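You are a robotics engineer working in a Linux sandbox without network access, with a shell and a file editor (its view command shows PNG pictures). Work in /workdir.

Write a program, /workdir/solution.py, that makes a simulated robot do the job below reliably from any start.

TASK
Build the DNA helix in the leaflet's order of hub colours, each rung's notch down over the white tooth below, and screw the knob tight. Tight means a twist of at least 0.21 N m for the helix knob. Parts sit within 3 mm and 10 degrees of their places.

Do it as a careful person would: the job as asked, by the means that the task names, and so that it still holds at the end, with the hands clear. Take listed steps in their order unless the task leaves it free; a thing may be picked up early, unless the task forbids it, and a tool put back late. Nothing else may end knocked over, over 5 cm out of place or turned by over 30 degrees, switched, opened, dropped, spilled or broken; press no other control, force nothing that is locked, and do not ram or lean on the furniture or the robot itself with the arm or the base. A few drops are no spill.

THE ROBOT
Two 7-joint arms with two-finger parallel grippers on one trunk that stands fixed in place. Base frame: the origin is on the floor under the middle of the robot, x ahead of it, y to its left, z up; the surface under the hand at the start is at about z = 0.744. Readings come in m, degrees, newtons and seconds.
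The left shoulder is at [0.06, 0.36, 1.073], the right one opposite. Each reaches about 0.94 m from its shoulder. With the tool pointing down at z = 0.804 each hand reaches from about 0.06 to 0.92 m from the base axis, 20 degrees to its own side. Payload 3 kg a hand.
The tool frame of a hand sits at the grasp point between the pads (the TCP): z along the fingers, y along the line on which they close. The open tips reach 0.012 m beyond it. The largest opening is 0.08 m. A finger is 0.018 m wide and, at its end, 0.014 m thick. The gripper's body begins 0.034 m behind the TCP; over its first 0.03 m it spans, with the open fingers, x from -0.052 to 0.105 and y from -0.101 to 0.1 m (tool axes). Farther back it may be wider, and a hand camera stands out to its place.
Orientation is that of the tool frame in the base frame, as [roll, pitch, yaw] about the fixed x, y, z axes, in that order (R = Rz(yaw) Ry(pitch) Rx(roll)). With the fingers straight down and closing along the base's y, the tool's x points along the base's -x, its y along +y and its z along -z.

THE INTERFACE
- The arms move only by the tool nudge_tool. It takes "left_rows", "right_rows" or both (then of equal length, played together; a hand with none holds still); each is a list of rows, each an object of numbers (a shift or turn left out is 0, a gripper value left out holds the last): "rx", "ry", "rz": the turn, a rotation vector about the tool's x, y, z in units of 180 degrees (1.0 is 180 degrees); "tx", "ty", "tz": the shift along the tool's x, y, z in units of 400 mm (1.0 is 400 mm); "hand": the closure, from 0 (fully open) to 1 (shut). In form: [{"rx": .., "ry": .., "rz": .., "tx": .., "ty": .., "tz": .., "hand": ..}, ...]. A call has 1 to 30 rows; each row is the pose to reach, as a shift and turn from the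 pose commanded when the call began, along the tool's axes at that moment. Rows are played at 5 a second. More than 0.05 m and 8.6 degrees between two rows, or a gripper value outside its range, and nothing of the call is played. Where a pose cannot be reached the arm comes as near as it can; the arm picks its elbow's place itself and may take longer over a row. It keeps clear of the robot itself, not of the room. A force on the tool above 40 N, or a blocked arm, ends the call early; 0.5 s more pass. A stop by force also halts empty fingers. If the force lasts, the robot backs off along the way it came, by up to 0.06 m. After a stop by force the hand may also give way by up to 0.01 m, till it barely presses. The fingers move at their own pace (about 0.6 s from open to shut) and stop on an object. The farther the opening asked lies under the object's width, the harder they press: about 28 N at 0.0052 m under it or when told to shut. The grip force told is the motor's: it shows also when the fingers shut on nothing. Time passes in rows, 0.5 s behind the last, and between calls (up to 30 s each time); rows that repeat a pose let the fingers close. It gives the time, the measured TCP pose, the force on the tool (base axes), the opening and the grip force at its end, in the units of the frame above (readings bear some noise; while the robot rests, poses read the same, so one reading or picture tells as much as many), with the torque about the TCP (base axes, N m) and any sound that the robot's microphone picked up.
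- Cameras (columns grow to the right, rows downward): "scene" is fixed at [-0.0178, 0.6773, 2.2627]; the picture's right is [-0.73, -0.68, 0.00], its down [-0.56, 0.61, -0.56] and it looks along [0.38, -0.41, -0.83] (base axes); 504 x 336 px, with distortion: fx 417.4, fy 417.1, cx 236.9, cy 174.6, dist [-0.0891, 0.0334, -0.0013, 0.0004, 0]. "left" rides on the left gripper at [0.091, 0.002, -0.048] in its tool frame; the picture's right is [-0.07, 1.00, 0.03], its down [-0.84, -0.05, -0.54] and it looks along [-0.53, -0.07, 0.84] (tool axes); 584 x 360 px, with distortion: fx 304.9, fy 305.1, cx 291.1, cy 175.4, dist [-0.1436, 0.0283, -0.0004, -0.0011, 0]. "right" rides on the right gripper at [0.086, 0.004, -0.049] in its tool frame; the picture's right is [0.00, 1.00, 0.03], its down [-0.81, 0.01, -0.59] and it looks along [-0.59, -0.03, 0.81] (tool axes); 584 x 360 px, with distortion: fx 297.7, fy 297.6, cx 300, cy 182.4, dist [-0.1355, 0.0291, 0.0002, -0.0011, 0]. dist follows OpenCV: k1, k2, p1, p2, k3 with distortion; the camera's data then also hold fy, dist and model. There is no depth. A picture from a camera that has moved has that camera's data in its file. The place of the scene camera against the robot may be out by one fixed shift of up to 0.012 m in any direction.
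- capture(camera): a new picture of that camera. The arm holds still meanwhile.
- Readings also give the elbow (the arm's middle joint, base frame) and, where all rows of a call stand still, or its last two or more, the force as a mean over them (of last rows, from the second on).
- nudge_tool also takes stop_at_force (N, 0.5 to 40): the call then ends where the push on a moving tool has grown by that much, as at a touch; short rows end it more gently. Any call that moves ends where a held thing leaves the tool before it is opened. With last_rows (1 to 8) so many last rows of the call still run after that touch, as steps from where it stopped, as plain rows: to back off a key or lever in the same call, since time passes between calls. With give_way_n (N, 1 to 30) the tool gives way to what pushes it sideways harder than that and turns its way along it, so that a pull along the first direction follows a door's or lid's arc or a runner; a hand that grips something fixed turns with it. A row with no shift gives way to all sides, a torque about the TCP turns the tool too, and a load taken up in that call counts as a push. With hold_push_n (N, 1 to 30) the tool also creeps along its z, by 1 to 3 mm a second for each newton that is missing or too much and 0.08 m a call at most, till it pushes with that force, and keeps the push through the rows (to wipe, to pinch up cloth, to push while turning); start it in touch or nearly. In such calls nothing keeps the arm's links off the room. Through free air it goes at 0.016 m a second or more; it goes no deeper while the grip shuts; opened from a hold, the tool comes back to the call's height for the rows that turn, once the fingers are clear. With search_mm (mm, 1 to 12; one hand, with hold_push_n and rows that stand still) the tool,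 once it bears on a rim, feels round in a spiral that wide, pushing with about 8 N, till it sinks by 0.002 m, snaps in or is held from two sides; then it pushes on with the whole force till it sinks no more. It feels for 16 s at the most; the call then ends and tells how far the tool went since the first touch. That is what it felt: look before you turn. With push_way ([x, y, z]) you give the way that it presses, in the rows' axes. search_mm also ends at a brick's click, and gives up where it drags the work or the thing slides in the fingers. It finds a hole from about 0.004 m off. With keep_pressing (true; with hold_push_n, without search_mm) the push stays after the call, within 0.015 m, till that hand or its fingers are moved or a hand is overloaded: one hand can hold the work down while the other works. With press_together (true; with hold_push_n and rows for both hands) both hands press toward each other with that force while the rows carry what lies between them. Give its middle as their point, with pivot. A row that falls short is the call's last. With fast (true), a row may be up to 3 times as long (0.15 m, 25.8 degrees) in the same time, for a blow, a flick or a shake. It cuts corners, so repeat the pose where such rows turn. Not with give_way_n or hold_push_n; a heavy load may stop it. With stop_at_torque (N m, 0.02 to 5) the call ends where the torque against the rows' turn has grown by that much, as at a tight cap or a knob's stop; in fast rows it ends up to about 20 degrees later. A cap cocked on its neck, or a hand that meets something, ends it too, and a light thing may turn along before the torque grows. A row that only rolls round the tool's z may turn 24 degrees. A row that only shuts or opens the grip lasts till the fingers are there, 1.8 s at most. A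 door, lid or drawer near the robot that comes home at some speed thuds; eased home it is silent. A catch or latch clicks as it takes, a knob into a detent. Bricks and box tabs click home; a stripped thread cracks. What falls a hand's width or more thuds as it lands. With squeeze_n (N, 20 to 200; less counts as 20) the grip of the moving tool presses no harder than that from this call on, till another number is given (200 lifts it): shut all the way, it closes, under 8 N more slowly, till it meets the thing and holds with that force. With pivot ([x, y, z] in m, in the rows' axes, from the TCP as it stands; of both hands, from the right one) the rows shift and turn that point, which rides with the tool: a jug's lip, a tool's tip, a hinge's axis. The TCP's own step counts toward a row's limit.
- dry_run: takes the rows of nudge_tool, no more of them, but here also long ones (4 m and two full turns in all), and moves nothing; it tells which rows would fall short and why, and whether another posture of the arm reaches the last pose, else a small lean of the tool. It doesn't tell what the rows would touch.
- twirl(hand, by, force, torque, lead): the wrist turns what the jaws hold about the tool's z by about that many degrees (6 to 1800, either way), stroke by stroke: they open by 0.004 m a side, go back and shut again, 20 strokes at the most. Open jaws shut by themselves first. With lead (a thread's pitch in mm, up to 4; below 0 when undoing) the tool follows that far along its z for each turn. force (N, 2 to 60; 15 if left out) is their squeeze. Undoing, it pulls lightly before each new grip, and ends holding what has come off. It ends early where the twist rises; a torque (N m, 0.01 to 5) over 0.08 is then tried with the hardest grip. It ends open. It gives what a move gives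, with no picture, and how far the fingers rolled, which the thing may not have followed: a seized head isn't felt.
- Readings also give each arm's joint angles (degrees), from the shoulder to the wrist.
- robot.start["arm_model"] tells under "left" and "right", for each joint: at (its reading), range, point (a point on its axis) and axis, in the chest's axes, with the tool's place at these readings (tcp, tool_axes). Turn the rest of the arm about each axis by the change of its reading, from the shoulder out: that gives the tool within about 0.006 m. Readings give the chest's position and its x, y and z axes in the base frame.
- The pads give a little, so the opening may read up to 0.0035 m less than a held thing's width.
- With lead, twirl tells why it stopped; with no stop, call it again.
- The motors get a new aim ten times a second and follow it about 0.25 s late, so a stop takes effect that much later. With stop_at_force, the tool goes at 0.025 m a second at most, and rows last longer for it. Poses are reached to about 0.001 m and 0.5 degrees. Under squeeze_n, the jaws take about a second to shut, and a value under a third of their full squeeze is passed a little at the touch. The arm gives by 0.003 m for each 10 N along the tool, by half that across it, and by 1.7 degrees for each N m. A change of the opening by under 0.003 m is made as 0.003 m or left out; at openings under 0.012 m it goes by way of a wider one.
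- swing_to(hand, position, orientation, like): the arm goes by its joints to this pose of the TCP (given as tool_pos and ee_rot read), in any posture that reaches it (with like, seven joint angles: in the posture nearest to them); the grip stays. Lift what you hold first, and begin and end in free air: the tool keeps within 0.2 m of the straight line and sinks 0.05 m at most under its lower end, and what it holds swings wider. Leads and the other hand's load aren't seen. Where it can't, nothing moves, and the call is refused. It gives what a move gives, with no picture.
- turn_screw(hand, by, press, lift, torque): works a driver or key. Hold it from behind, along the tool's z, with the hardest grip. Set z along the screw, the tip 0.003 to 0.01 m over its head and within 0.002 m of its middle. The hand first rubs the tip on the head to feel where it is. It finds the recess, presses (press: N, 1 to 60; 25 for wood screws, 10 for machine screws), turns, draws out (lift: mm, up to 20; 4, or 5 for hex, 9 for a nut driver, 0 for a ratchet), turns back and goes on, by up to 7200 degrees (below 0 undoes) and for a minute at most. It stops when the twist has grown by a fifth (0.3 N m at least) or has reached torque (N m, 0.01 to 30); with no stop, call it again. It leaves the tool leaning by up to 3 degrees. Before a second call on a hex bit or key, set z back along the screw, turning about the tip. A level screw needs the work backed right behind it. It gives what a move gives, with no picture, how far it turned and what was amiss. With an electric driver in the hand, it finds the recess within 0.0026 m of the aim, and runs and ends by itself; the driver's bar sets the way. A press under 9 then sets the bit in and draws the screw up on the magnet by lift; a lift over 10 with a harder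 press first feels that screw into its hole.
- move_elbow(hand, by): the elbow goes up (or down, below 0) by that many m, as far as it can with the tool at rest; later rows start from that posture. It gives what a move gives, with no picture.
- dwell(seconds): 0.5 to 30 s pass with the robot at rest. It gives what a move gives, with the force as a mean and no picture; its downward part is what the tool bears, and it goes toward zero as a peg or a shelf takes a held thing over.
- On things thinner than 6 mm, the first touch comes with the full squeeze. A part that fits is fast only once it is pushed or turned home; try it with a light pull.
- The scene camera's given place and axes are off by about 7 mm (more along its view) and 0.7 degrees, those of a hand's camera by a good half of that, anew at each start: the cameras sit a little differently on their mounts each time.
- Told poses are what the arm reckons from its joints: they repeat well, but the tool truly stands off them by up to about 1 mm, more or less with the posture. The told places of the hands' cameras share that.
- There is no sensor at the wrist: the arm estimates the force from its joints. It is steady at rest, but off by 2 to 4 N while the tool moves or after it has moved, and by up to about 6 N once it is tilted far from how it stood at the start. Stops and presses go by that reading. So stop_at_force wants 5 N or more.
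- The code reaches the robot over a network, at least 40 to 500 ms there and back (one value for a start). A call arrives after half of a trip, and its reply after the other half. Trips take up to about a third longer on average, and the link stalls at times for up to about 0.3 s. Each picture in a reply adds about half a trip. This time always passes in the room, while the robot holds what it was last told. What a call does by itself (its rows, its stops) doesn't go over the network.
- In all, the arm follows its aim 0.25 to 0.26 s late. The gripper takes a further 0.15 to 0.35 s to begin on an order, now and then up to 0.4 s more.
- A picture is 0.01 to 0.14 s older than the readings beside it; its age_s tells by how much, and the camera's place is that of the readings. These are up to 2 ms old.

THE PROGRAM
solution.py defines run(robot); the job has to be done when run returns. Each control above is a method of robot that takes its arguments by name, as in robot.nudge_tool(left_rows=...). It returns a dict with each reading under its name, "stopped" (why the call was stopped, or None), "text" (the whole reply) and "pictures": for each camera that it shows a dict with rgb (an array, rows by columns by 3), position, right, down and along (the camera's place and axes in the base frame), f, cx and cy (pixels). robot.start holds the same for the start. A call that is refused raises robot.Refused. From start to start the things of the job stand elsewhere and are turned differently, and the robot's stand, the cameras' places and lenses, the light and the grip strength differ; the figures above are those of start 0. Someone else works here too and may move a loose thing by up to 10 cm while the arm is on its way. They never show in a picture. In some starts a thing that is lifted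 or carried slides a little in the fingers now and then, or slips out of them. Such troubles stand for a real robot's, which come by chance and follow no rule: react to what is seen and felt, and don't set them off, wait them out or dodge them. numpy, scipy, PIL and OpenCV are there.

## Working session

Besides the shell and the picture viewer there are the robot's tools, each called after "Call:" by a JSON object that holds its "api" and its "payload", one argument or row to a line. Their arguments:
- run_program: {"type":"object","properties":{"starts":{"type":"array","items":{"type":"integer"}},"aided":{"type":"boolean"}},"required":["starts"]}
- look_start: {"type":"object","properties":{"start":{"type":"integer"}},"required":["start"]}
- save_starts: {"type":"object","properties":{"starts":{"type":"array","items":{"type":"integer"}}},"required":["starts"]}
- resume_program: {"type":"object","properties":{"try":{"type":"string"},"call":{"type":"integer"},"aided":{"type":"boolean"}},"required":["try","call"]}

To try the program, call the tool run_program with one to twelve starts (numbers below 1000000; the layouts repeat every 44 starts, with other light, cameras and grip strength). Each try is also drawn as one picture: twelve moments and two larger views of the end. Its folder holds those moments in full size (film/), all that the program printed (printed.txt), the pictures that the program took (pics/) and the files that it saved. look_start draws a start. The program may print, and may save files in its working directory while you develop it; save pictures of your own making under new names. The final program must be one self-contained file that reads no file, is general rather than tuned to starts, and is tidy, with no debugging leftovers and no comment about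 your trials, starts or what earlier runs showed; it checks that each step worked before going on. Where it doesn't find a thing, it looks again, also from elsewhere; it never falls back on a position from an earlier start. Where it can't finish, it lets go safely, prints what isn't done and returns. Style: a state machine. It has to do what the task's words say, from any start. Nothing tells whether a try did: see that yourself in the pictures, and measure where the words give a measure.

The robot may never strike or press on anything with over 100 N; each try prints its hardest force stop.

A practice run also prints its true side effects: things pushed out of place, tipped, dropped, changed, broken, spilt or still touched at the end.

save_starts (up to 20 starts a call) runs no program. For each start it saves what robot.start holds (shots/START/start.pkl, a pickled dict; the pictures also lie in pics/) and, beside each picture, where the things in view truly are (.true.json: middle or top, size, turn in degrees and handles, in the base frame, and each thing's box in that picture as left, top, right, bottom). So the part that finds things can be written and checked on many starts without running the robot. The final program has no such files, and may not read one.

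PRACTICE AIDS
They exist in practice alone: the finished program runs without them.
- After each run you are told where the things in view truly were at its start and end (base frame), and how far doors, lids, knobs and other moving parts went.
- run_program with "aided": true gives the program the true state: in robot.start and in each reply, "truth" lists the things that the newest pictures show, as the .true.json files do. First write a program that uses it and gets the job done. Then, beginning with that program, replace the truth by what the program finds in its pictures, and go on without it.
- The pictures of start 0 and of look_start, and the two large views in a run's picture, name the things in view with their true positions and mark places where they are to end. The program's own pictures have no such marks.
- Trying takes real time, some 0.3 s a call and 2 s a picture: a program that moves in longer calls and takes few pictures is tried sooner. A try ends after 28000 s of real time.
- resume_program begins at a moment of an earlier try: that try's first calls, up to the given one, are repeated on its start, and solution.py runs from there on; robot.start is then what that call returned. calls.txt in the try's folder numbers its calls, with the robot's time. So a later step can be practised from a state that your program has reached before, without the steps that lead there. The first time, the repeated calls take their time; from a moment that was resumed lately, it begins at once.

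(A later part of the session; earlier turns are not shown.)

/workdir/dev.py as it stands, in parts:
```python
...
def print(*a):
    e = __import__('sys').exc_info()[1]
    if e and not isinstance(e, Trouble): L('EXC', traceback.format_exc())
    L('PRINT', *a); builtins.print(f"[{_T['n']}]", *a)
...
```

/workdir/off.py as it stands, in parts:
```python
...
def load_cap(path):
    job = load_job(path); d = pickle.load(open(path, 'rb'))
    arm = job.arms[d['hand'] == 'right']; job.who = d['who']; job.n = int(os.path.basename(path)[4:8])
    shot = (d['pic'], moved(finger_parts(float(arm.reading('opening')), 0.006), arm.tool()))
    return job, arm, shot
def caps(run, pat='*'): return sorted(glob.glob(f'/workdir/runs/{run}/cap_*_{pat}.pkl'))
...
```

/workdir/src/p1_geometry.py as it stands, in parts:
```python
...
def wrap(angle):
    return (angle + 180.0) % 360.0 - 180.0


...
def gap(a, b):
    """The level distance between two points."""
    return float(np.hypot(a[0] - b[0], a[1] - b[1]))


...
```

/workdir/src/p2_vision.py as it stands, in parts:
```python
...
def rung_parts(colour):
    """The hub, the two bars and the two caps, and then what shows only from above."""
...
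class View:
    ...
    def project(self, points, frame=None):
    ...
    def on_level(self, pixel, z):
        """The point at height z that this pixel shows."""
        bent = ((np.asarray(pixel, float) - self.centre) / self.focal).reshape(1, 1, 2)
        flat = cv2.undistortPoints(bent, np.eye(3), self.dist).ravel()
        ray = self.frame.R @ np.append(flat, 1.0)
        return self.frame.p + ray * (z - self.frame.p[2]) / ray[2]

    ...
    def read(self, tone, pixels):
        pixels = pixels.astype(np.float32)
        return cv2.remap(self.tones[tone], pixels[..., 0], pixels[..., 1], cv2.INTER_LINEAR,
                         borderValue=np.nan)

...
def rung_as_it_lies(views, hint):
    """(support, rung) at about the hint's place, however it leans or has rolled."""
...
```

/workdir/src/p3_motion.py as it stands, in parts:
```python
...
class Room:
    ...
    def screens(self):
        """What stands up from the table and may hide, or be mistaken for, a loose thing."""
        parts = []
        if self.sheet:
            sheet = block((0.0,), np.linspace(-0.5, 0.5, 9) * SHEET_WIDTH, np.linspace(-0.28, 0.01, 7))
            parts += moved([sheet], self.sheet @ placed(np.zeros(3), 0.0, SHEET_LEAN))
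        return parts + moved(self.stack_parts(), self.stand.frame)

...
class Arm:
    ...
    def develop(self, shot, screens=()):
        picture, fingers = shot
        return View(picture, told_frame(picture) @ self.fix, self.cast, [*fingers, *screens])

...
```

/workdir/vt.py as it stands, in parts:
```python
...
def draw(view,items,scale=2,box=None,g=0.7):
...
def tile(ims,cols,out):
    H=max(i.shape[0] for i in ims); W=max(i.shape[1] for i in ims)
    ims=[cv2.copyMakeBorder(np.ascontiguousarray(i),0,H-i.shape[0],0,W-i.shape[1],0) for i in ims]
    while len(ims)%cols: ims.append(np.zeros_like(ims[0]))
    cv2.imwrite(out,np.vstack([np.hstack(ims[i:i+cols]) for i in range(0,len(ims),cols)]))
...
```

```bash
cd /workdir && sed -n 480,950p src/p4_job.py
```

```text
            target = header((0.0, -0.05, 0.0))
            reading = read_header(arm.develop(shot), header, counts)
            if reading:
                order, room.sheet = reading
                target = room.sheet((0.0, -0.05, 0.0))
                votes[order] += 1
                if 2 * votes[order] - votes.total() >= 2:
                    self.order = order
                    print("The leaflet's order:", ", ".join(order))
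                    return State.SURVEY
        raise Trouble("the leaflet is not to be read")

    def measure_stand(self):
        """Finds the rod's place and the way that the topmost tooth points."""
        room, level = self.room, len(self.room.stack)
        views = self.views_of(room.seat(level))
        base = fit_outline(views, BASE_PARTS + room.stack_parts(), room.stand.frame,
                           flat_spread(0.004, 0.0), reaches=LONG_REACHES)
        fit = fit_outline(views, BASE_PARTS + ROD_PARTS, base.frame, flat_spread(0.001, 0.0))
        if fit.support < 0.3:
            raise Trouble("the stand is not where it was")
        room.stand.p = fit.frame.p
        if level == RUNG_COUNT or self.stand_yaw_known and self.go_on() is State.CHECK_RUNG:
            yaw = room.stand.yaw
        elif level == 0:
            yaw = find_tooth(views, room.stand.p)
        else:
            top = find_threaded(views, self.place_of(level - 1), room.stand.p)
            yaw = top and top.yaw - TWIST * (level - 1)
        if yaw is None:
            raise Trouble("the topmost tooth is not to be seen")
        room.stand.yaw = yaw
        self.stand_measured = self.stand_yaw_known = True
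        return self.go_on()

    def close_views(self, place, turns, tilts):
        """Yields the nearer hand's views of the place from these sides."""
        arm = self.nearest_first(place)[0]
        for turn in turns:
            shot = self.look(arm, place, (0.2, 0.24, 0.28, 0.33), turn * arm.sign, tilts)
            if shot:
                yield arm.develop(shot, self.room.screens())

    def look_down(self, place):
        """A steep, close view, which brings the rungs and trays there up to date."""
        room = self.room
        view = next(self.close_views(place, (0.0, 60.0, -60.0), (-8.0, 5.0, 18.0)), None)
        if view is None:
            raise Trouble(f"no camera gets a view of {place.round(3)}")
        for tray in room.trays:
            fit = fit_outline([view], TRAY_PARTS, tray.frame, flat_spread(0.003, 1.0))
            if fit.seen > 60 and fit.support > 0.35:
                tray.p, tray.yaw = fit.frame.p, upright(fit.frame).yaw
        seen = find_rungs(view, place, 0.13, 0.13, room.ground)
        room.rungs = seen + [old for old in room.rungs if not any(map(old.is_like, seen))]
        if len(room.rungs) + len(room.stack) > RUNG_COUNT:
            raise Trouble("a rung has been moved")
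        return view

    def look_round(self, place):
        return list(self.close_views(place, (-65.0, 0.0, 65.0), (22.0, 12.0, 0.0)))

    def look_at_rung(self, sought):
        """The rung as a close look finds it. One view will do if it plainly lies flat, face up."""
        room, view = self.room, self.look_down(sought.p)
        listed = min((rung for rung in room.rungs if rung.colour == sought.colour),
                     key=lambda rung: gap(rung.p, sought.p))
        plain = listed is not sought and not sought.roll and gap(listed.p, sought.p) < 0.01
        if plain and not self.wary and lettering([view], listed) > 0:
            return listed
        support, rung = rung_as_it_lies([view, *self.look_round(sought.p)], listed)
        if support < 0.4:
            self.looked_in_vain.append(sought.p)
            raise Trouble(f"the {sought.name} is not where it was")
        flat = Thing(room.ground(rung.p), rung.yaw, rung.colour)
        if abs(rung.roll) < 15.0 and abs(rung.lean) < 3.0 and rung.middle[2] < flat.middle[2] + 0.002:
            rung = flat
        room.remove(listed)
        room.add(rung)
        return rung

    def look_at_knob(self, sought):
        """The knob as a close look finds it."""
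        room, views = self.room, self.look_round(sought.p)
        self.look_down(sought.p)
        for place in views and find_knobs(views, sought.p, 0.04, 0.04, 0.0):
            support, knob = knob_as_it_lies(views, room.ground(place))
            if support > 0.5 and room.is_free(knob.p, 0.02):
                room.knob = knob
                return knob
        self.looked_in_vain.append(sought.p)
        raise Trouble("the knob is not where it was")

    # ---- fetching
    def place_of(self, level):
        """The part of this level as it is to sit on the stand."""
        colour = self.order[level] if level < RUNG_COUNT else ""
        return Thing(self.room.seat(level), self.room.stand.yaw + TWIST * level, colour)

    def hover(self, arm, grip, goal):
        """The pose that has the goal's part just over the rod's tip."""
        rise = self.room.table + ROD_TOP + HOVER - goal.p[2]
        return arm.unwound(grip.on(goal)).shifted(UP * rise)

    def can_lead(self, arm, grip, goal, margin):
        """Whether the hand can go with this grip all the way along the rod."""
        obstacles = self.room.obstacles(without=self.room.stand)
        seated = arm.unwound(grip.on(goal))
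        return all(arm.reaches(pose, margin, LEAST_BEND)
                   and obstacles.clearance(arm, pose, grip.opening) > margin
                   for pose in (seated, *seated.towards(self.hover(arm, grip, goal), 0.02, 90.0)))

    def placing_cost(self, arm, grip, goal):
        if not self.can_lead(arm, grip, goal, 0.003):
            return np.inf
        seated = arm.unwound(grip.on(goal))
        return (abs(arm.twist(seated)) / 200 + 5 * max(0.06 - arm.spare_reach(seated), 0.0)
                + max(EASY_BEND - arm.bend(seated), 0.0) / 10 + self.watch_post(arm, grip, goal)[0])

    def placings(self, goal):
        """The (arm, grip) pairs that can bring the goal's part down the rod, the best first."""
        options = sorted(((min(self.placing_cost(arm, grip, way) for way in goal.turnings()), arm, grip)
                          for arm in self.arms
                          for grip in (THREADING_GRIPS if goal.colour else [SCREWING_GRIP])),
                         key=lambda option: option[0])
        return [(arm, grip) for cost, arm, grip in options if cost < min(options[0][0] + 0.5, 10)]

    def watch_post(self, placer, grip, goal):
        """(cost, pose) for the other hand to see the held part and the rod from the side."""
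        watcher, hub = self.other(placer), self.room.stand.p + UP * (ROD_TOP + HOVER + 0.008)
        hover, seated = self.hover(placer, grip, goal), placer.unwound(grip.on(goal))
        hand = hand_cloud(grip.width)
        spots = hover.frame(hand[:, :3])

        def cost(stance):
            distance, yaw, tilt = stance
            return abs(abs(yaw - hover.yaw) - 90) / 60 + 5 * (distance - 0.28) + abs(tilt - 32) / 60

        yaws = hover.yaw + np.outer((-1, 1), np.arange(45, 151, 15)).ravel()
        stances = product((0.28, 0.32, 0.37, 0.43, 0.5), yaws, (32.0, 42.0, 52.0, 22.0))
        for stance in sorted(stances, key=cost):
            pose = watcher.facing(hub - UP * 0.03, *stance)
            eye = pose.frame(watcher.mount.p)
            sight = np.linspace(eye, hub + unit(eye - hub) * HUB_RADIUS, 40)
            if (watcher.reaches(pose, 0.01)
                    and min(watcher.apart(pose, placer, held) for held in (hover, seated)) > 0.05
                    and np.min(np.linalg.norm(sight[:, None] - spots, axis=2) - hand[:, 3]) > 0.004
                    and next(self.vantages(watcher, hub - UP * 0.03, [stance]), None)):
                return cost(stance), pose
        return np.inf, None

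    def plan_fetch(self, thing, placings, room):
        """How to take the thing: straight to the rod if a placing hand can grip it as it lies,
        else to a place on the table where one can. None if it is out of reach."""
        obstacles, emptied = room.obstacles(), room.obstacles(without=thing)
        level = thing.tipped(0.0).around(thing.middle) if thing.colour else thing.tipped(0.0)

        def ways(arm, grip, margin=MARGINS[0]):
            free = [way for way in (level if thing.fallen else thing).turnings()
                    if self.can_grip(arm, grip, way, obstacles, margin)]
            return sorted(free, key=lambda way: abs(arm.twist(arm.unwound(grip.on(way)))))

        for arm, grip in [] if thing.lean or thing.roll else placings:
            for way in ways(arm, grip):
                return Plan(-1.0, arm, grip, way, None)
        targets = list(islice(self.layings(*placings[0], level, emptied), 70))
        for margin, grip, arm in product(MARGINS, carrying_grips(bool(thing.colour)),
                                         self.nearest_first(thing.p)):
            for way, target in product(ways(arm, grip, margin)[:1], targets):
                for turned_target in target.turnings():
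                    if self.can_lay(arm, grip, turned_target, emptied):
                        return Plan(grip.cost + 10 * MARGINS.index(margin), arm, grip, way,
                                    turned_target)
        return None

    def plan_righting(self, thing):
        """How to take a fallen thing and set it down as near to upright as the hand can turn it."""
        emptied = self.room.obstacles(without=thing)
        holds = [(arm, grip, way) for tilt, arm, way
                 in product(RIGHTING_TILTS, self.nearest_first(thing.p), thing.turnings())
                 for grip in righting_grips(way, tilt) if self.can_grip(arm, grip, way, emptied)]
        for angle, (arm, grip, way) in product(np.arange(0.0, abs(thing.fallen) + 10, 10.0), holds):
            tipped = way.tipped(np.copysign(angle, way.fallen))
            if min(RIGHTING_TILTS) <= grip.on(tipped).tilt <= max(RIGHTING_TILTS):
                for target in self.layings(arm, grip, tipped, emptied, spots=6):
                    return Plan(0.0, arm, grip, way, target)
        return None

    def can_wait(self, thing, placings):
        """Low for a thing that is easy to take now, or that the growing stack will shut in."""
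        later = replace(self.room, stack=[thing] * RUNG_COUNT)
        plans = [self.plan_fetch(thing, placings, room) for room in (self.room, later)]
        cost_now, cost_later = (plan.cost if plan else 40.0 for plan in plans)
        return cost_now - 0.5 * cost_later

    def fetch(self):
        room, goal = self.room, self.place_of(len(self.room.stack))
        placings = self.placings(goal)
        if not placings:
            raise Trouble(f"no hand can bring the {goal.name} down the rod")
        things = [thing for thing in (*room.rungs, room.knob) if thing and thing.colour == goal.colour]
        if not things:
            raise Trouble(f"no {goal.name} is to be seen")
        if self.lost_at is None:
            thing = min(things, key=lambda thing: self.can_wait(thing, placings))
        else:
            thing, self.lost_at = min(things, key=lambda thing: gap(thing.p, self.lost_at)), None
        thing = self.look_at_rung(thing) if thing.colour else self.look_at_knob(thing)
        plan = thing.fallen and self.plan_righting(thing) or self.plan_fetch(thing, placings, room)
        if plan is None:
            self.slide_clear(thing)
            raise Trouble(f"the {goal.name} could not be gripped where it lay")
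        self.park(self.other(plan.arm))
        if not self.pick_up(plan.arm, plan.grip, plan.thing):
            raise Trouble(f"the {goal.name} did not come into the hand")
        if plan.target:
            self.put_down(plan.arm, plan.target)
            return State.FETCH
        self.placer = plan.arm
        self.goal = min(goal.turnings(), key=lambda way: self.placing_cost(plan.arm, plan.grip, way))
        return State.ALIGN

    # ---- bringing a part down the rod
    def sight_rod(self, view):
        """The level direction across this view, and how far the rod shows off its place."""
        room = self.room
        across, offset = rod_offset(view, room.stand.p, self.goal.p[2] - room.table + 0.006)
        if offset is None:
            self.stand_measured = False
            raise Trouble("the rod is not where it was")
        return across, offset

    def sight_held(self, view):
        """The held part's place in the other hand's view, if it sits in the fingers as it should."""
        placer = self.placer
        self.check_hold(placer)
        expected = placer.held_frame()
        fit = fit_thing([view], parts_of(placer.held), expected,
                        (0.004, 0.0002, 0.003, 0.3, 4.0, 0.3), placer.fingers(0.001))
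        slide = expected.inverse() @ fit.frame
        if fit.support < 0.35 or np.abs(slide.p).max() > 0.004 or slide.R[2, 2] < np.cos(0.09):
            raise Trouble(f"the {placer.held.name} has slid in the fingers")
        return fit.frame.p

    def align(self):
        """Brings the held part over the rod, going by both hands' cameras."""
        placer, watcher, goal = self.placer, self.other(self.placer), self.goal
        hover = self.hover(placer, placer.grip, goal)
        self.travel(placer, hover.shifted(UP * 0.02))
        placer.move(hover, step=0.01, within=0.001)
        self.check_hold(placer)
        self.travel(watcher, self.watch_post(placer, placer.grip, goal)[1])
        shot = watcher.snap()
        held = self.sight_held(watcher.develop(shot))
        side, side_offset = self.sight_rod(watcher.develop(shot, placer.fingers(0.001)))
        load = moved(parts_of(placer.held), placer.held_frame())
        front, front_offset = self.sight_rod(placer.view(load))
        offset = np.linalg.solve(np.array([side, front, UP]), (side_offset, front_offset, 0.0))
        self.room.stand.p += offset - np.clip(offset, -0.0012, 0.0012)
        self.entry = hover.shifted(TRUST * (goal.p + offset - held) * (1, 1, 0)
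                                   - heading(hover.yaw) * AIM_SHORT * bool(goal.colour))
        return State.THREAD

    def feel_in(self, start, depth, spacing, tries):
        """Takes the held part down by this depth, trying places round the start till it goes."""
        placer = self.placer
        for step in SEARCH[:tries]:
            over = start.shifted(turned(start.yaw) @ (*step, 0.0) * spacing)
            placer.move(placer.aim.at_height(start.p[2]), over, step=0.005)
            self.check_hold(placer)
            if placer.feel_to(over.shifted(-UP * depth), step=0.0012, force=6.0):
                return True
        return False

    def thread(self):
        """Feels for the rod's tip with the held part, leads the part down, and lets go. A rung
        also has to pass the shoulder under the rod's thread."""
        placer, goal = self.placer, self.goal
        if not self.feel_in(self.entry, HOVER + 0.007, 0.0015, 33):
            self.stand_measured = False
            raise Trouble(f"the {goal.name} did not go on to the rod")
        self.sight_held(self.other(placer).view())
        if goal.colour and self.feel_in(placer.aim.shifted(UP * (0.01 - THREAD_LENGTH)),
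                                        0.008, 0.001, 11):
            sink = goal.p[2] - placer.held_frame().p[2]
            seated = replace(placer.aim, p=placer.tool().p + UP * sink)
            placer.feel_to(seated.shifted(UP * 0.008), step=0.005)
            placer.feel_to(seated, step=0.001, force=6.0)
            self.led_home = placer.holds() and placer.miss(seated) < 0.002
        placer.spread(placer.grip.opening)
        placer.held = placer.grip = None
        placer.move(placer.aim.backed_off(0.075), step=0.012)
        return State.CHECK_RUNG if goal.colour else State.CHECK_KNOB

    def check_rung(self):
        """Makes sure that the newest rung sits down over the tooth. One glance will do for a
        rung that was led all the way on to another one."""
        room, goal = self.room, self.place_of(len(self.room.stack))
        glance, self.led_home, rung = self.led_home and room.stack, False, None
        if glance:
            self.open_hand(self.placer)
            fit = fit_threaded([self.placer.view()], goal, room.stand.p)
            if fit.support > 0.4 and fit.seen > 40 and fit.frame.p[2] - goal.p[2] < PROUD:
                rung = goal
        room.rod_taken = True
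        rung = rung or find_threaded(self.views_of(goal.p), goal, room.stand.p)
        if rung is None:
            return self.not_on_rod(goal)
        turn = wrap(rung.yaw - goal.yaw)
        if rung.p[2] - goal.p[2] > PROUD or abs(turn) > 12.0:
            self.misfit = rung
            return State.RESEAT
        room.stand.yaw += turn - np.clip(turn, -2.0, 2.0)
        room.stack.append(goal)
        room.rod_taken = self.wary = False
        self.patience = PATIENCE
        return State.FETCH

    def not_on_rod(self, goal):
        """The stand may have been moved, so this is believed only right after a survey."""
        if self.came_from not in (State.SURVEY, State.MEASURE_STAND):
            raise Trouble(f"the {goal.name} is not to be seen on the rod")
        self.room.rod_taken = False
        return State.FETCH

    def views_of(self, target):
        """Views of a point on the rod's axis from several sides."""
        shots = [(arm, self.look(arm, target, (0.2, 0.23, 0.26, 0.3), turn * arm.sign, tilts))
                 for arm in self.arms
                 for turn, tilts in ((40.0, (10, 20, 0)), (-15.0, (0, 10, 20)), (-70.0, (10, 20, 0)))]
        views = [arm.develop(shot) for arm, shot in shots if shot]
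        if not views:
            raise Trouble("no camera gets a view of the stand")
        return views

    def reseat(self):
        """Turns a rung that rides on the tooth to and fro, with the fingers loosely round its
        bar, for its notch to find the tooth. Lifting it would jam it on the rod."""
        rung, goal = self.misfit, self.place_of(len(self.room.stack))
        print(f"The {rung.name} is not down over the tooth.")
        turn = wrap(goal.yaw - rung.yaw)
        turns = [np.clip(turn, -40.0, 40.0)] if abs(turn) > 40 else [turn + 12, turn - 12, turn + 3]
        ways = [rung]
        for yaw in rung.yaw + np.array(turns):
            steps = int(abs(yaw - ways[-1].yaw) / 1.5) + 2
            ways += [replace(rung, yaw=yaw) for yaw in np.linspace(ways[-1].yaw, yaw, steps)]
        for arm, grip in product(self.nearest_first(rung.p), THREADING_GRIPS):
            poses = [arm.unwound(grip.on(way)) for way in ways]
            if all(self.can_lead(arm, grip, way, 0.002) for way in ways[::4]):
                self.park(self.other(arm))
                arm.spread(grip.opening)
                self.travel(arm, poses[0].backed_off(0.075), within=0.001)
                if arm.feel_to(poses[0]):
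                    arm.spread(0.016)
                    arm.play(poses, stop_at_force=12.0)
                    arm.spread(grip.opening)
                arm.move(arm.aim.backed_off(0.075), step=0.012)
                self.patience -= 8
                return State.CHECK_RUNG
        raise Trouble(f"no hand gets at the {rung.name}")

    # ---- the knob
    def take_knob(self, turn):
        """Brings the open fingers round the knob on the rod, with this much of the wrist's
        clockwise travel in hand beyond the middle, and feels that it is there."""
        goal = self.place_of(RUNG_COUNT)
        arm = self.nearest_first(goal.p)[0]
        pose = arm.unwound(SCREWING_GRIP.on(goal)).shifted(UP * max(self.knob_gap, 0.0))
        pose = replace(pose, yaw=pose.yaw - arm.twist(pose) + turn)
        self.park(self.other(arm))
        arm.spread(SCREWING_GRIP.opening)
        self.travel(arm, pose.shifted(UP * ABOVE), within=0.001)
        there = arm.feel_to(pose) and abs(arm.spread(0.0) - SCREWING_GRIP.width) < 0.0035
        arm.spread(SCREWING_GRIP.opening)
        if not there:
            raise Trouble("the fingers do not get round the knob")
        return arm, pose

    def run_down(self):
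        """Spins the knob down with a squeeze so light that the fingers slip once it sits."""
        arm, pose = self.take_knob(0.0)
        left = 360.0 * self.knob_gap / PITCH + 60.0
        while left > 45.0:
            arm.call("twirl", hand=arm.side, by=min(left, 1440.0), lead=1000 * PITCH, force=8)
            left -= max(arm.readings["fingers rolled"], 360.0)
        arm.resume()
        arm.spread(SCREWING_GRIP.opening)
        arm.move(arm.aim.shifted(UP * ABOVE), pose.shifted(UP * ABOVE))
        self.patience -= 5
        return State.CHECK_KNOB

    def tighten(self):
        """One stroke with the full grip, pressing the stand on to the table. The twist is the
        wrist's torque over what it reads with open fingers, as a mean over four small turns."""
        arm, pose = self.take_knob(60.0)

        def stroke(**options):
            for _ in range(24):
                arm.play([replace(arm.aim, yaw=arm.aim.yaw - 5.0)] * 3, **options)
                yield arm.reading("torque")[2]

        idle = np.mean(list(stroke()))
        arm.move(pose, within=0.001)
        arm.spread(0.0)
        arm.play([arm.aim] * 8, hold_push_n=10.0)
        torques, twist = [], 0.0
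        for torque in stroke(hold_push_n=10.0):
            torques.append(torque - idle)
            twist = max(twist, sum(torques[-4:]) / 4)
            slid_down = pose.p[2] - arm.tool().p[2] > 0.0045
            if twist >= SURELY_TIGHT or slid_down:
                break
        self.twists.append(twist)
        arm.spread(SCREWING_GRIP.opening)
        arm.resume()
        self.let_go(arm, OPEN)
        self.patience -= 3
        return State.CHECK_KNOB

    def check_knob(self):
        """Sees how far the knob stands over the top rung, and what it still needs. Weak fingers
        slip before it is surely tight; then it has to prove tight in two strokes."""
        room, goal = self.room, self.place_of(RUNG_COUNT)
        room.rod_taken = True
        shots = [(arm, self.look(arm, goal.p, (0.22, 0.26, 0.3), turn, (35.0, 27.0, 20.0)))
                 for arm, turn in product(self.arms, (-25.0, 25.0))]
        views = [arm.develop(shot) for arm, shot in shots if shot]
        fits = [fit_outline(views, KNOB_PARTS, placed(goal.p + UP * lift),
                            (0.002, 0.002, 0.003, 0, 0, 0)) for lift in (0.0, 0.004, 0.008, 0.012)]
        fit = max(fits, key=lambda fit: fit.support)
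        if fit.support < 0.4:
            return self.not_on_rod(goal)
        room.stand.p[:2] = fit.frame.p[:2]
        self.knob_gap = float(fit.frame.p[2] - goal.p[2])
        if self.knob_gap > PROUD:
            return State.RUN_DOWN
        twist = max(self.twists, default=0.0)
        if twist < SURELY_TIGHT and sum(stroke >= TIGHT for stroke in self.twists) < 2:
            return State.TIGHTEN
        for arm in self.arms:
            self.park(arm)
        print(f"The helix is built, and the knob took a twist of {twist:.2f} N m.")
        return State.DONE

    # ---- when something has gone wrong
    def recover(self):
        self.wary = True
        self.empty_hands()
        for arm in self.arms:
            self.park(arm)
        return State.SURVEY

    def give_up(self):
        try:
            self.empty_hands()
            for arm in self.arms:
                self.park(arm)
        except Trouble as trouble:
            print(f"The hands are not clear: {trouble}")
        print(f"Not done: {RUNG_COUNT - len(self.room.stack)} rungs are still to be set, "
              "and the knob is not tight.")
        return State.DONE


def run(robot):
    Job(robot).run()
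```

```bash
cd /workdir && cat tmp/v5.py && echo ------- && cat tmp/v4.py && echo ------ && cat dev.py && ls runs | tail -30
```

```text
exec(open('/workdir/off.py').read())
run,n=sys.argv[1],int(sys.argv[2])
fs=[f for f in caps(run) if int(os.path.basename(f)[4:8])<=n][-4:]
L=[load_cap(f) for f in fs]; views=[a.develop(s,j.room.screens()) for j,a,s in L]; job=L[-1][0]
c=views[0].on_level(views[0].centre,job.room.table); t=min([t for t in job.truth if t['name']=='helix rung'],key=lambda t:gap(t['centre'],c)-.03*bool(t['tilt']))
hint=min(job.room.rungs,key=lambda r:gap(r.p,t['centre'])); s,g=rung_as_it_lies(views,hint); print(s,g,t['centre'],t['yaw'],t['tilt'])
ims=[]
for v in views:
    u=v.project(g.middle); print(round(lettering([v],g),2),round(unit(v.frame.p-g.p)@g.frame.R[:,2],2))
    ims.append(draw(v,[(g.frame,rung_parts(g.colour)[:5],())],2,(max(u[0]-110,0),max(u[1]-100,0),u[0]+110,u[1]+100)))
tile(ims,2,'/workdir/tmp/odd2.png')
-------
# 6-DoF fit on flat rungs in calibration views
exec(open('/workdir/off.py').read())
for run in ['025_start13','025_start42','030_start12']:
    ref=load_job(sorted(glob.glob(f'/workdir/runs/{run}/st_*_fetch.pkl'))[0])
    for side in (0,1):
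        arm=ref.arms[side]; views=[arm.develop(load_cap(f)[2]) for f in caps(run,'calibrate_'+arm.side)]
        views=[views[i] for i in (1,3,4,6) if i<len(views)]
        for r in sorted(ref.room.rungs,key=lambda r:gap(r.p,arm.shoulder))[:3]:
            t0=time.time(); s,g=rung_as_it_lies(views,replace(r,p=r.p+(.008,-.006,0),yaw=r.yaw+5)); t=near_truth(ref,r.p)
            print(run[-4:],r.colour[0],round(s,2),((g.p-[*t['centre'][:2],t['foot_top_z'][0]])*1000).round(1),round(wrap(g.yaw-t['yaw']),1),round(g.lean,1),round(g.roll,1),round(lettering(views,g),1),round(time.time()-t0,1))
------


# ======================= development logging only (never part of the final file)
import pickle, time, traceback, inspect, builtins
np.set_printoptions(precision=4, suppress=True, linewidth=200)
_log = open('log.txt', 'w'); _T = {'truth': [], 'n': 0, 'job': None, 'clock': 0, 'state': ''}
def L(*a):
    _log.write(f"[{_T['n']} {_T['clock']:.0f}s] " + ' '.join(str(x) for x in a) + '\n'); _log.flush()
def print(*a):
    e = __import__('sys').exc_info()[1]
    if e and not isinstance(e, Trouble): L('EXC', traceback.format_exc())
    L('PRINT', *a); builtins.print(f"[{_T['n']}]", *a)
def near_truth(p, name='helix rung'):
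    T = [t for t in _T['truth'] if t['name'] == name]
    return min(T, key=lambda t: np.linalg.norm(np.array(t['centre']) - p - UP * .009)) if T else None
def brief(t): return None if t is None else f"{t['centre']} yaw {t['yaw']} tilt {t['tilt']} z {t['foot_top_z']}"
class Spy:
    def __init__(s, r): s.r = r; s.start = r.start; s.Refused = r.Refused
    def __getattr__(s, name):
        def f(**k):
            rep = getattr(s.r, name)(**k); _T['n'] += 1
            if rep.get('truth'):
                old = {(t['name'], tuple(t['centre'])) for t in _T['truth']}
                _T['truth'] = rep['truth']
            _T['clock'] = rep.get('clock', _T['clock'])
            if name == 'capture':
                _T['pic'] = _T.get('pic', 0) + 1; L('  capture', k['camera'], _T['pic'])
                if _T['job']:
                    d = _plain(_T['job']); d.update(pic=rep['pictures'][k['camera']], hand=k['camera'], state=_T['state'], who=[f.function for f in inspect.stack()[1:9]])
                    pickle.dump(d, open(f"cap_{_T['n']:04d}_{_T['state']}_{k['camera']}.pkl", 'wb'))
            else:
                h = k.get('hand') or ('left' if 'left_rows' in k else 'right')
                o = {a: b for a, b in k.items() if not a.endswith('rows')}
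                L('   ', name[:5], h[0], len(k.get(h + '_rows', [])), o, rep[h + '_tool_pos'], rep[h + '_ee_rot'], 'F', rep[h + '_wrist_force'], 'T', rep[h + '_torque'], 'op', rep[h + '_opening'], 'J', [round(x) for x in rep[h + '_joint angles']], ('STOP ' + rep['stopped'][:90]) if rep['stopped'] else '', [(t['yaw']) for n in ('helix knob', 'helix stand') for t in _T['truth'] if t['name'] == n] if _T['state'] == 'tighten' else '')
                extra = [l for l in rep['text'].split('\n') if l and not l.startswith(('left', 'right', 'clock', 'chest', 'truth'))]
                if extra and (name != 'nudge_tool' or any(w in rep['text'] for w in ('sound', 'short', 'heard', 'sank'))): L('     TEXT', ' | '.join(extra)[:500])
            return rep
        return f
def spy_on(owner, name, after):
    real = owner[name] if isinstance(owner, dict) else getattr(owner, name)
    def f(*a, **k):
        r = real(*a, **k)
        try: after(r, *a, **k)
        except Exception: L('logfail', name, traceback.format_exc(limit=2))
        return r
    if isinstance(owner, dict): owner[name] = f
    else: setattr(owner, name, f)
def _state(name):
    real = getattr(Job, name)
    def f(self):
        _T['job'] = self; _T['state'] = name; L('STATE', name, 'level', len(self.room.stack))
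        try: pickle.dump(_plain(self), open(f"st_{_T['n']:04d}_{name}.pkl", 'wb'))
        except Exception: L('nopickle', traceback.format_exc(limit=1))
        return real(self)
    setattr(Job, name, f)
def _enc(v):
    if isinstance(v, State): return ('State', v.name)
    if isinstance(v, Arm): return ('Arm', v.side)
    if isinstance(v, Frame): return ('Frame', v.R, v.p)
    if isinstance(v, Pose): return ('Pose', v.p, v.yaw, v.tilt, v.roll)
    if isinstance(v, Thing): return ('Thing', {k: _enc(x) for k, x in v.__dict__.items()})
    if isinstance(v, Grip): return ('Grip', {k: _enc(x) for k, x in v.__dict__.items()})
    if isinstance(v, Room): return ('Room', {k: _enc(x) for k, x in v.__dict__.items()})
    if isinstance(v, list): return [_enc(x) for x in v]
    return v
def _plain(job):
    return {'job': {k: _enc(v) for k, v in job.__dict__.items() if k not in ('arms', 'survey_shots')},
            'arms': [{k: _enc(v) for k, v in a.__dict__.items() if k not in ('robot', 'readings')} for a in job.arms],
            'readings': {k: v for k, v in job.arms[0].readings.items() if k.startswith(('left_', 'right_', 'chest'))}, 'truth': _T['truth']}
for _s in State:
    if hasattr(Job, _s.name.lower()): _state(_s.name.lower())
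G = globals()
def _stock(r, job, shots):
    R = job.room
    L('stock', r, len(R.rungs), 'rungs', len(R.trays), 'trays; stand', R.stand and R.stand.p, 'knob', R.knob and R.knob.p, 'true', brief(near_truth(np.zeros(3), 'helix knob')))
spy_on(Job, 'take_stock', _stock)
spy_on(Job, 'feel_table', lambda r, job, arm: L('table', arm.side, round(r, 4), brief(near_truth(np.zeros(3), 'helix stand'))))
spy_on(G, 'fit_mounts', lambda r, s: L('mount', r and [f.p for f in r], Counter(x[0] for x in s)))
spy_on(G, 'read_header', lambda r, *a: L('header', r and (''.join(c[0] for c in r[0]), r[1].p)))
spy_on(G, 'find_tooth', lambda r, v, foot: L('tooth', r, len(v), foot, brief(near_truth(foot, 'helix stand'))))
spy_on(G, 'rod_offset', lambda r, *a: L('rod', r[0], r[1] if r[1] is None else round(r[1] * 1000, 2)))
for _n in ('look_at_rung', 'look_at_knob'): spy_on(Job, _n, lambda r, job, t: L('close', r.colour, r.p, round(r.yaw, 1), round(r.lean), round(r.roll), 'true', brief(near_truth(r.p, 'helix rung' if r.colour else 'helix knob'))))
spy_on(Job, 'pick_up', lambda r, job, arm, g, t: L('pick', r, arm.side, 'w', g.width, 'tilt', g.local.tilt, 'op', g.opening, 'cost', round(g.cost, 2), 'true', brief(near_truth(t.p + UP * .05, 'helix rung' if t.colour else 'helix knob'))))
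def _fit(r, views, parts, frame, spread, screens=()):
    who = inspect.stack()[2].function
    if who != 'find_rungs':
        d = frame.inverse() @ r.frame
        L('fit', who, 'd', (d.p * 1000).round(1), Rotation.from_matrix(d.R).as_rotvec(degrees=True).round(1), 'sup', round(r.support, 2), r.seen, '| at', r.frame.p, round(bearing(r.frame.R[:, 0]), 1), 'true', brief(near_truth(r.frame.p, 'helix knob' if len(parts) == 2 else 'helix rung')))
spy_on(G, 'fit_thing', _fit)
spy_on(G, 'find_threaded', lambda r, v, g, f: L('found_threaded', r, bar_match(v, g.p + UP * BAR_HIGH, g.colour).max()))
def _thr(r, views, goal, foot):
    d = goal.frame.inverse() @ r.frame
    L('threaded', goal.colour, len(views), round(r.support, 2), r.seen, d and ((d.p * 1000).round(1), Rotation.from_matrix(d.R).as_rotvec(degrees=True).round(1)), 'true', brief(near_truth(goal.p)), 'goal yaw', round(wrap(goal.yaw), 1))
spy_on(G, 'fit_threaded', _thr)
def _lost(r, arm):
    if arm.held is not None and not r and not _T.get('lost'): _T['lost'] = 1; L('LOST', arm.held.name, arm.reading('opening'))
    if r: _T['lost'] = 0
spy_on(Arm, 'holds', _lost)
def _odd(r, job, shots):
    for t in _T['truth']:
        if t['name'] in ('helix rung', 'helix knob', 'helix stand') and t['tilt']: L('ODD', t['name'], brief(t))
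spy_on(Job, 'take_stock', _odd)
spy_on(Job, 'tighten', lambda r, job: L('twist', job.twists, brief(near_truth(np.zeros(3), 'helix knob')), brief(near_truth(np.zeros(3), 'helix stand'))))
spy_on(Job, 'run_down', lambda r, job: L('rundown', brief(near_truth(np.zeros(3), 'helix knob')), brief(near_truth(np.zeros(3), 'helix stand'))))
spy_on(Job, 'check_knob', lambda r, job: L('knobgap', round(job.knob_gap * 1000, 2), r, brief(near_truth(np.zeros(3), 'helix knob'))))
spy_on(Job, 'feel_in', lambda r, job, st, d, sp, n: L('feel_in', n, r, (turned(st.yaw).T @ (job.placer.aim.p - st.p) / sp)[:2].round()))
spy_on(G, 'rung_as_it_lies', lambda r, v, h: L('lies', len(v), round(r[0], 2), r[1].middle, round(r[1].yaw), round(r[1].lean, 1), round(r[1].roll, 1), 'letters', round(lettering(v, r[1]), 2)))
spy_on(Job, 'plan_righting', lambda r, j, k: L('righting', r and (r.arm.side, round(r.grip.on(r.thing).tilt), round(r.grip.on(r.target).tilt), round(r.target.lean + r.target.roll), r.grip.local.p)))
spy_on(Job, 'untangle', lambda r, j, a: L('UNTANGLE', a.side))
_run = run
def run(robot):
    t0 = time.process_time()
    try: _run(Spy(robot))
    except Exception: L(traceback.format_exc()); builtins.print(traceback.format_exc()[-150:])
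    L('END cpu', round(time.process_time() - t0)); builtins.print('calls', _T['n'], 'clock', _T['clock'])
025_start11
025_start13
025_start16
025_start19
025_start32
025_start35
025_start37
025_start42
025_start46
025_start68
025_start69
025_start7
026_start7
027_start68
028_start42
029_start42
030_start10
030_start112
030_start12
030_start14
030_start15
030_start17
030_start18
030_start51
030_start55
030_start63
030_start8
030_start81
031_start12
032_start12
```

```bash
cd /workdir && cat off.py && cat lg.py && cat ev.sh sh.sh res.py; df -h . | tail -1; du -sh runs
```

```text
# offline: rebuild a Job from a pickled state
exec(open('/workdir/vt.py').read())
def _dec(v, arms=None):
    if isinstance(v, list): return [_dec(x, arms) for x in v]
    if isinstance(v, tuple) and v and isinstance(v[0], str):
        k = v[0]
        if k == 'Arm': return arms[v[1] == 'right']
        if k == 'State': return State[v[1]]
        if k == 'Frame': return Frame(v[1], v[2])
        if k == 'Pose': return Pose(*v[1:])
        if k in ('Thing', 'Grip', 'Room'): return globals()[k](**{a: _dec(b, arms) for a, b in v[1].items()})
    return v
def load_job(path):
    d = pickle.load(open(path, 'rb'))
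    job = Job.__new__(Job); arms = [Arm.__new__(Arm), Arm.__new__(Arm)]
    for a, s in zip(arms, d['arms']):
        a.__dict__.update({k: _dec(v, arms) for k, v in s.items()}); a.readings = d['readings']
    job.wary = False; job.lost_at = None; job.missed_at = []; job.looked_in_vain = []
    job.__dict__.update({k: _dec(v, arms) for k, v in d['job'].items()}); job.arms = arms; job.truth = d['truth']
    return job
from PIL import Image
def load_shot(job, path, opening=0.08):
    pic = json.load(open(path[:-4] + '.json')); pic['rgb'] = np.array(Image.open(path).convert('RGB'))
    arm = job.arms['right' in os.path.basename(path)]
    tool = told_frame(pic) @ arm.mount.inverse()
    return arm, (pic, moved(finger_parts(opening, 0.006), tool))
def load_view(job, path, screens=(), opening=0.08):
    arm, shot = load_shot(job, path, opening); return arm.develop(shot, screens)

def load_cap(path):
    job = load_job(path); d = pickle.load(open(path, 'rb'))
    arm = job.arms[d['hand'] == 'right']; job.who = d['who']; job.n = int(os.path.basename(path)[4:8])
    shot = (d['pic'], moved(finger_parts(float(arm.reading('opening')), 0.006), arm.tool()))
    return job, arm, shot
def caps(run, pat='*'): return sorted(glob.glob(f'/workdir/runs/{run}/cap_*_{pat}.pkl'))
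def near_truth(job, p, name='helix rung'):
    T = [t for t in job.truth if t['name'] == name]
    return min(T, key=lambda t: np.linalg.norm(np.array(t['centre']) - p - UP * .009)) if T else None
# lg.py RUN...: short digest of dev logs
import sys,re,glob
for d in sorted(sum([glob.glob(f'/workdir/runs/{r}*') for r in sys.argv[1:]],[])):
    out=[]
    for l in open(d+'/log.txt'):
        m=re.match(r'\[(\d+) \d+s\] +(.*)',l)
        if not m: continue
        n,t=m.groups()
        if t.startswith('feel_in') and not re.search(r'True \[ ?-?0\. +-?0\.\]',t): out.append(f'{n}:'+t[8:].replace('True ','').replace('.','').replace('  ',' '))
        elif t.startswith(('LOST','EXC','logfail','UNTANGLE','righting')): out.append(f'{n}:'+t[:60])
        elif t.startswith('ODD') and (not out or t[4:30] not in out[-1]): out.append(f'{n}:'+t[:70])
        elif t.startswith('knobgap'): out.append('gap'+t.split()[1])
        elif t.startswith(('twist','rundown')):
            y=[float(x) for x in re.findall(r'yaw (\S+)',t)]; tw=re.findall(r'0\.\d\d',t[:t.index(']')])
            out.append((f'tw{tw[-1] if tw else 0}' if t[0]=='t' else 'run')+(f'({(y[0]-y[1])%360:.0f},{y[1]:.0f})' if len(y)==2 else ''))
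        elif 'TEXT' in t and re.search('sound|heard',t): out.append(f'{n}:'+t[5:70])
        elif t.startswith('END'): out.append(t[4:])
    print(d.split('_')[-1],' '.join(out)[:900])
#!/bin/bash
grep -E "PRINT|lies|righting|DROP|\] pick|close|ODD|UNTANGLE|EXC" runs/$1/log.txt | sed -E 's/ [0-9]+s\]/]/; s/  +/ /g; s/, /,/g' | awk -F'[][]' -v a=${2:-0} -v b=${3:-99999} '$2>=a && $2<=b' | cut -c1-140 | head -${4:-50}
#!/bin/bash
# sh.sh RUN a b [width]: short view of log lines between calls a and b
awk -v a=$2 -v b=$3 '{n=substr($1,2)+0} n>=a&&n<=b' /workdir/runs/$1/log.txt | grep -v capture | sed -E "s/ [0-9]+s\]/]/; s/nudge //; s/ T \[[^]]*\]//; s/ J \[[^]]*\]//; s/'stop_at_force': //; s/\{\}//; s/stopped in //; s/\((left|right) hand\): the//; s/  +/ /g; s/, /,/g" | cut -c1-${4:-150}
# res.py RUN CALL STATE [extra.py]: builds a dev solution.py that goes on from a pickled state
import sys,subprocess,glob
run,call,state=sys.argv[1],int(sys.argv[2]),sys.argv[3]
import os; at=int(os.environ.get("AT",call)); f=glob.glob(f"/workdir/runs/{run}*/st_{call:04d}_{state}.pkl")[0]; call=at
blob=open(f,'rb').read()
src=open('/workdir/off.py').read(); dec=src[src.index('def _dec'):src.index('def load_job')]
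code=dec+f'''
_BLOB={blob!r}
def _resumed(robot):
    d = pickle.loads(_BLOB); _T['n'] = {call}; _T['truth'] = d['truth']
    arms = [Arm.__new__(Arm), Arm.__new__(Arm)]; readings = dict(d['readings']); readings.update({{k: v for k, v in robot.start.items() if k.startswith(('left_', 'right_', 'chest'))}})
    for a, s in zip(arms, d['arms']):
        a.__dict__.update({{k: _dec(v, arms) for k, v in s.items()}}); a.readings = readings; a.robot = robot
    real = Crew.__init__; Crew.__init__ = lambda s, r: None
    job = Job(robot); Crew.__init__ = real; job.missed_at = []; job.lost_at = None
    job.__dict__.update({{k: _dec(v, arms) for k, v in d['job'].items()}}); job.arms = arms
    return job
def _go(job): job.run(State['{state.upper()}'])
def _run(robot): _go(_resumed(robot))
'''
if len(sys.argv)>4: code+=open(sys.argv[4]).read()
open('/workdir/tmp/extra.py','w').write(code)
subprocess.run(['/workdir/mk.sh','dev','/workdir/tmp/extra.py'])
print(f.split('/')[3],call)
/dev/vda        252G  5.5G   76G   7% /
3.9G	runs
```

```bash
cd /workdir && cat vt.py; cat > tmp/v6.py <<'EOF'
# all saved odd cases: summary of fits
exec(open('/workdir/off.py').read())
CASES=[('031_start12',292),('031_start12',474),('032_start12',661),('032_start12',702),('032_start12',791),('032_start12',835),('032_start12',969),('032_start12',1129)]
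def case(run,n):
    fs=[f for f in caps(run) if int(os.path.basename(f)[4:8])<=n][-4:]
    L=[load_cap(f) for f in fs]; views=[a.develop(s,j.room.screens()) for j,a,s in L]; job=L[-1][0]
    c=views[0].on_level(views[0].centre,job.room.table); t=min([t for t in job.truth if t['name']=='helix rung'],key=lambda t:gap(t['centre'],c)-.03*bool(t['tilt']))
    hint=min(job.room.rungs,key=lambda r:gap(r.p,t['centre']))
    return views,hint,t
if __name__=='__main__':
  ims=[]
  for run,n in CASES:
    views,hint,t=case(run,n); t0=time.time(); s,g=rung_as_it_lies(views,hint)
    print(n,hint.colour,'sup',round(s,2),'d',((g.middle-t['centre'])*1000).round(1),'yaw',round(wrap(g.yaw-t['yaw']),1),'lean',round(g.lean,1),'roll',round(g.roll,1),'tilt',t['tilt'],'hint d',((hint.middle-t['centre'])*1000).round(0),round(wrap(hint.yaw-t['yaw'])),round(time.time()-t0,1))
    if str(n) in sys.argv[1:]:
      for v in views:
        u=v.project(g.middle); ims.append(draw(v,[(g.frame,rung_parts(g.colour)[:5],())],2,(max(u[0]-110,0),max(u[1]-90,0),u[0]+110,u[1]+90)))
  if ims: tile(ims,4,'/workdir/tmp/odd2.png')
EOF
python tmp/v6.py 661 969 702
```

```text
# offline helpers for the vision part
import pickle,glob,json,time,sys
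import os
for _f in sorted(glob.glob('/workdir/src/p[1-4]_*.py')): exec(compile(open(_f).read(),_f,'exec'))
def snaps(run,tag='*'):
    out=[]
    for f in sorted(glob.glob(f'/workdir/runs/{run}/snap_*_{tag}.pkl')):
        d=pickle.load(open(f,'rb')); d['name']=os.path.basename(f)[5:-4]
        c=np.array(d['pic']['position']); r=d['read']
        d['hand']=min(('left','right'),key=lambda h:np.linalg.norm(c-r[h+'_tool_pos']))
        e=r[d['hand']+'_ee_rot']; d['tool']=placed(r[d['hand']+'_tool_pos'],e[2],e[1],e[0]); d['opening']=r[d['hand']+'_opening']
        out.append(d)
    return out
def truth(s):
    things={}
    for f in glob.glob(f'/workdir/shots/{s}/pics/*.true.json'):
        for t in json.load(open(f))['things']: things[(t['name'],tuple(t['centre']))]=t
    return list(things.values())
def mkview(d,cast,fix=None):
    fr=told_frame(d['pic'])
    if fix is not None: fr=fr@fix
    return View(d['pic'],fr,cast,moved(finger_parts(d['opening'],0.006),d['tool']))
def draw(view,items,scale=2,box=None,g=0.7):
    im=(255*np.clip(view.rgb/255.,0,1)**g).astype(np.uint8)[...,::-1].copy()
    im[view.blind>0]//=2
    im=cv2.resize(im,None,fx=scale,fy=scale,interpolation=cv2.INTER_CUBIC)
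    for fr,parts,scr in items:
        for tone,pts,nrm in outline(view,fr,parts,scr):
            for u in view.project(fr(pts)):
                cv2.circle(im,(int(round((u[0]+.5)*scale-.5)),int(round((u[1]+.5)*scale-.5))),0 if scale<3 else 1,(255,0,255),-1)
    if box is not None: im=im[int(box[1]*scale):int(box[3]*scale),int(box[0]*scale):int(box[2]*scale)]
    return im[::-1,::-1]
def tile(ims,cols,out):
    H=max(i.shape[0] for i in ims); W=max(i.shape[1] for i in ims)
    ims=[cv2.copyMakeBorder(np.ascontiguousarray(i),0,H-i.shape[0],0,W-i.shape[1],0) for i in ims]
    while len(ims)%cols: ims.append(np.zeros_like(ims[0]))
    cv2.imwrite(out,np.vstack([np.hstack(ims[i:i+cols]) for i in range(0,len(ims),cols)]))
np.set_printoptions(precision=4,suppress=True,linewidth=160)
292 red sup 0.63 d [ 0.9 -0.   6.2] yaw 0.2 lean -4.2 roll 159.8 tilt 171 hint d [-1. -1. -0.] 0 0.6
474 red sup 0.55 d [-0.9 -0.5 -1.6] yaw -0.1 lean -2.4 roll -32.2 tilt 38 hint d [ 3. -0. -9.] 1 0.6
661 red sup 0.51 d [ 0.7  1.5 -0.4] yaw 0.8 lean -11.5 roll 117.3 tilt 12 hint d [  2.  10. -10.] 12 0.6
702 red sup 0.64 d [ 0.5  0.1 -0.8] yaw 0.2 lean -11.6 roll 15.2 tilt 12 hint d [  3.  10. -10.] 12 0.6
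791 red sup 0.75 d [1.  0.4 2.8] yaw -0.0 lean -4.5 roll -171.4 tilt 171 hint d [ 2. -0. -0.] 0 0.6
835 red sup 0.72 d [1.6 0.1 3.6] yaw -0.6 lean -3.8 roll -163.4 tilt 171 hint d [ 3. -1. -0.] -2 0.6
969 red sup 0.3 d [2.6 2.1 1.7] yaw -2.5 lean -2.4 roll 118.5 tilt 11 hint d [  7.   8. -16.] 2 0.6
1129 red sup 0.64 d [ 0.2 -0.2 -1.8] yaw -0.4 lean -12.0 roll -2.9 tilt 12 hint d [  1.  -5. -11.] -5 0.6
```

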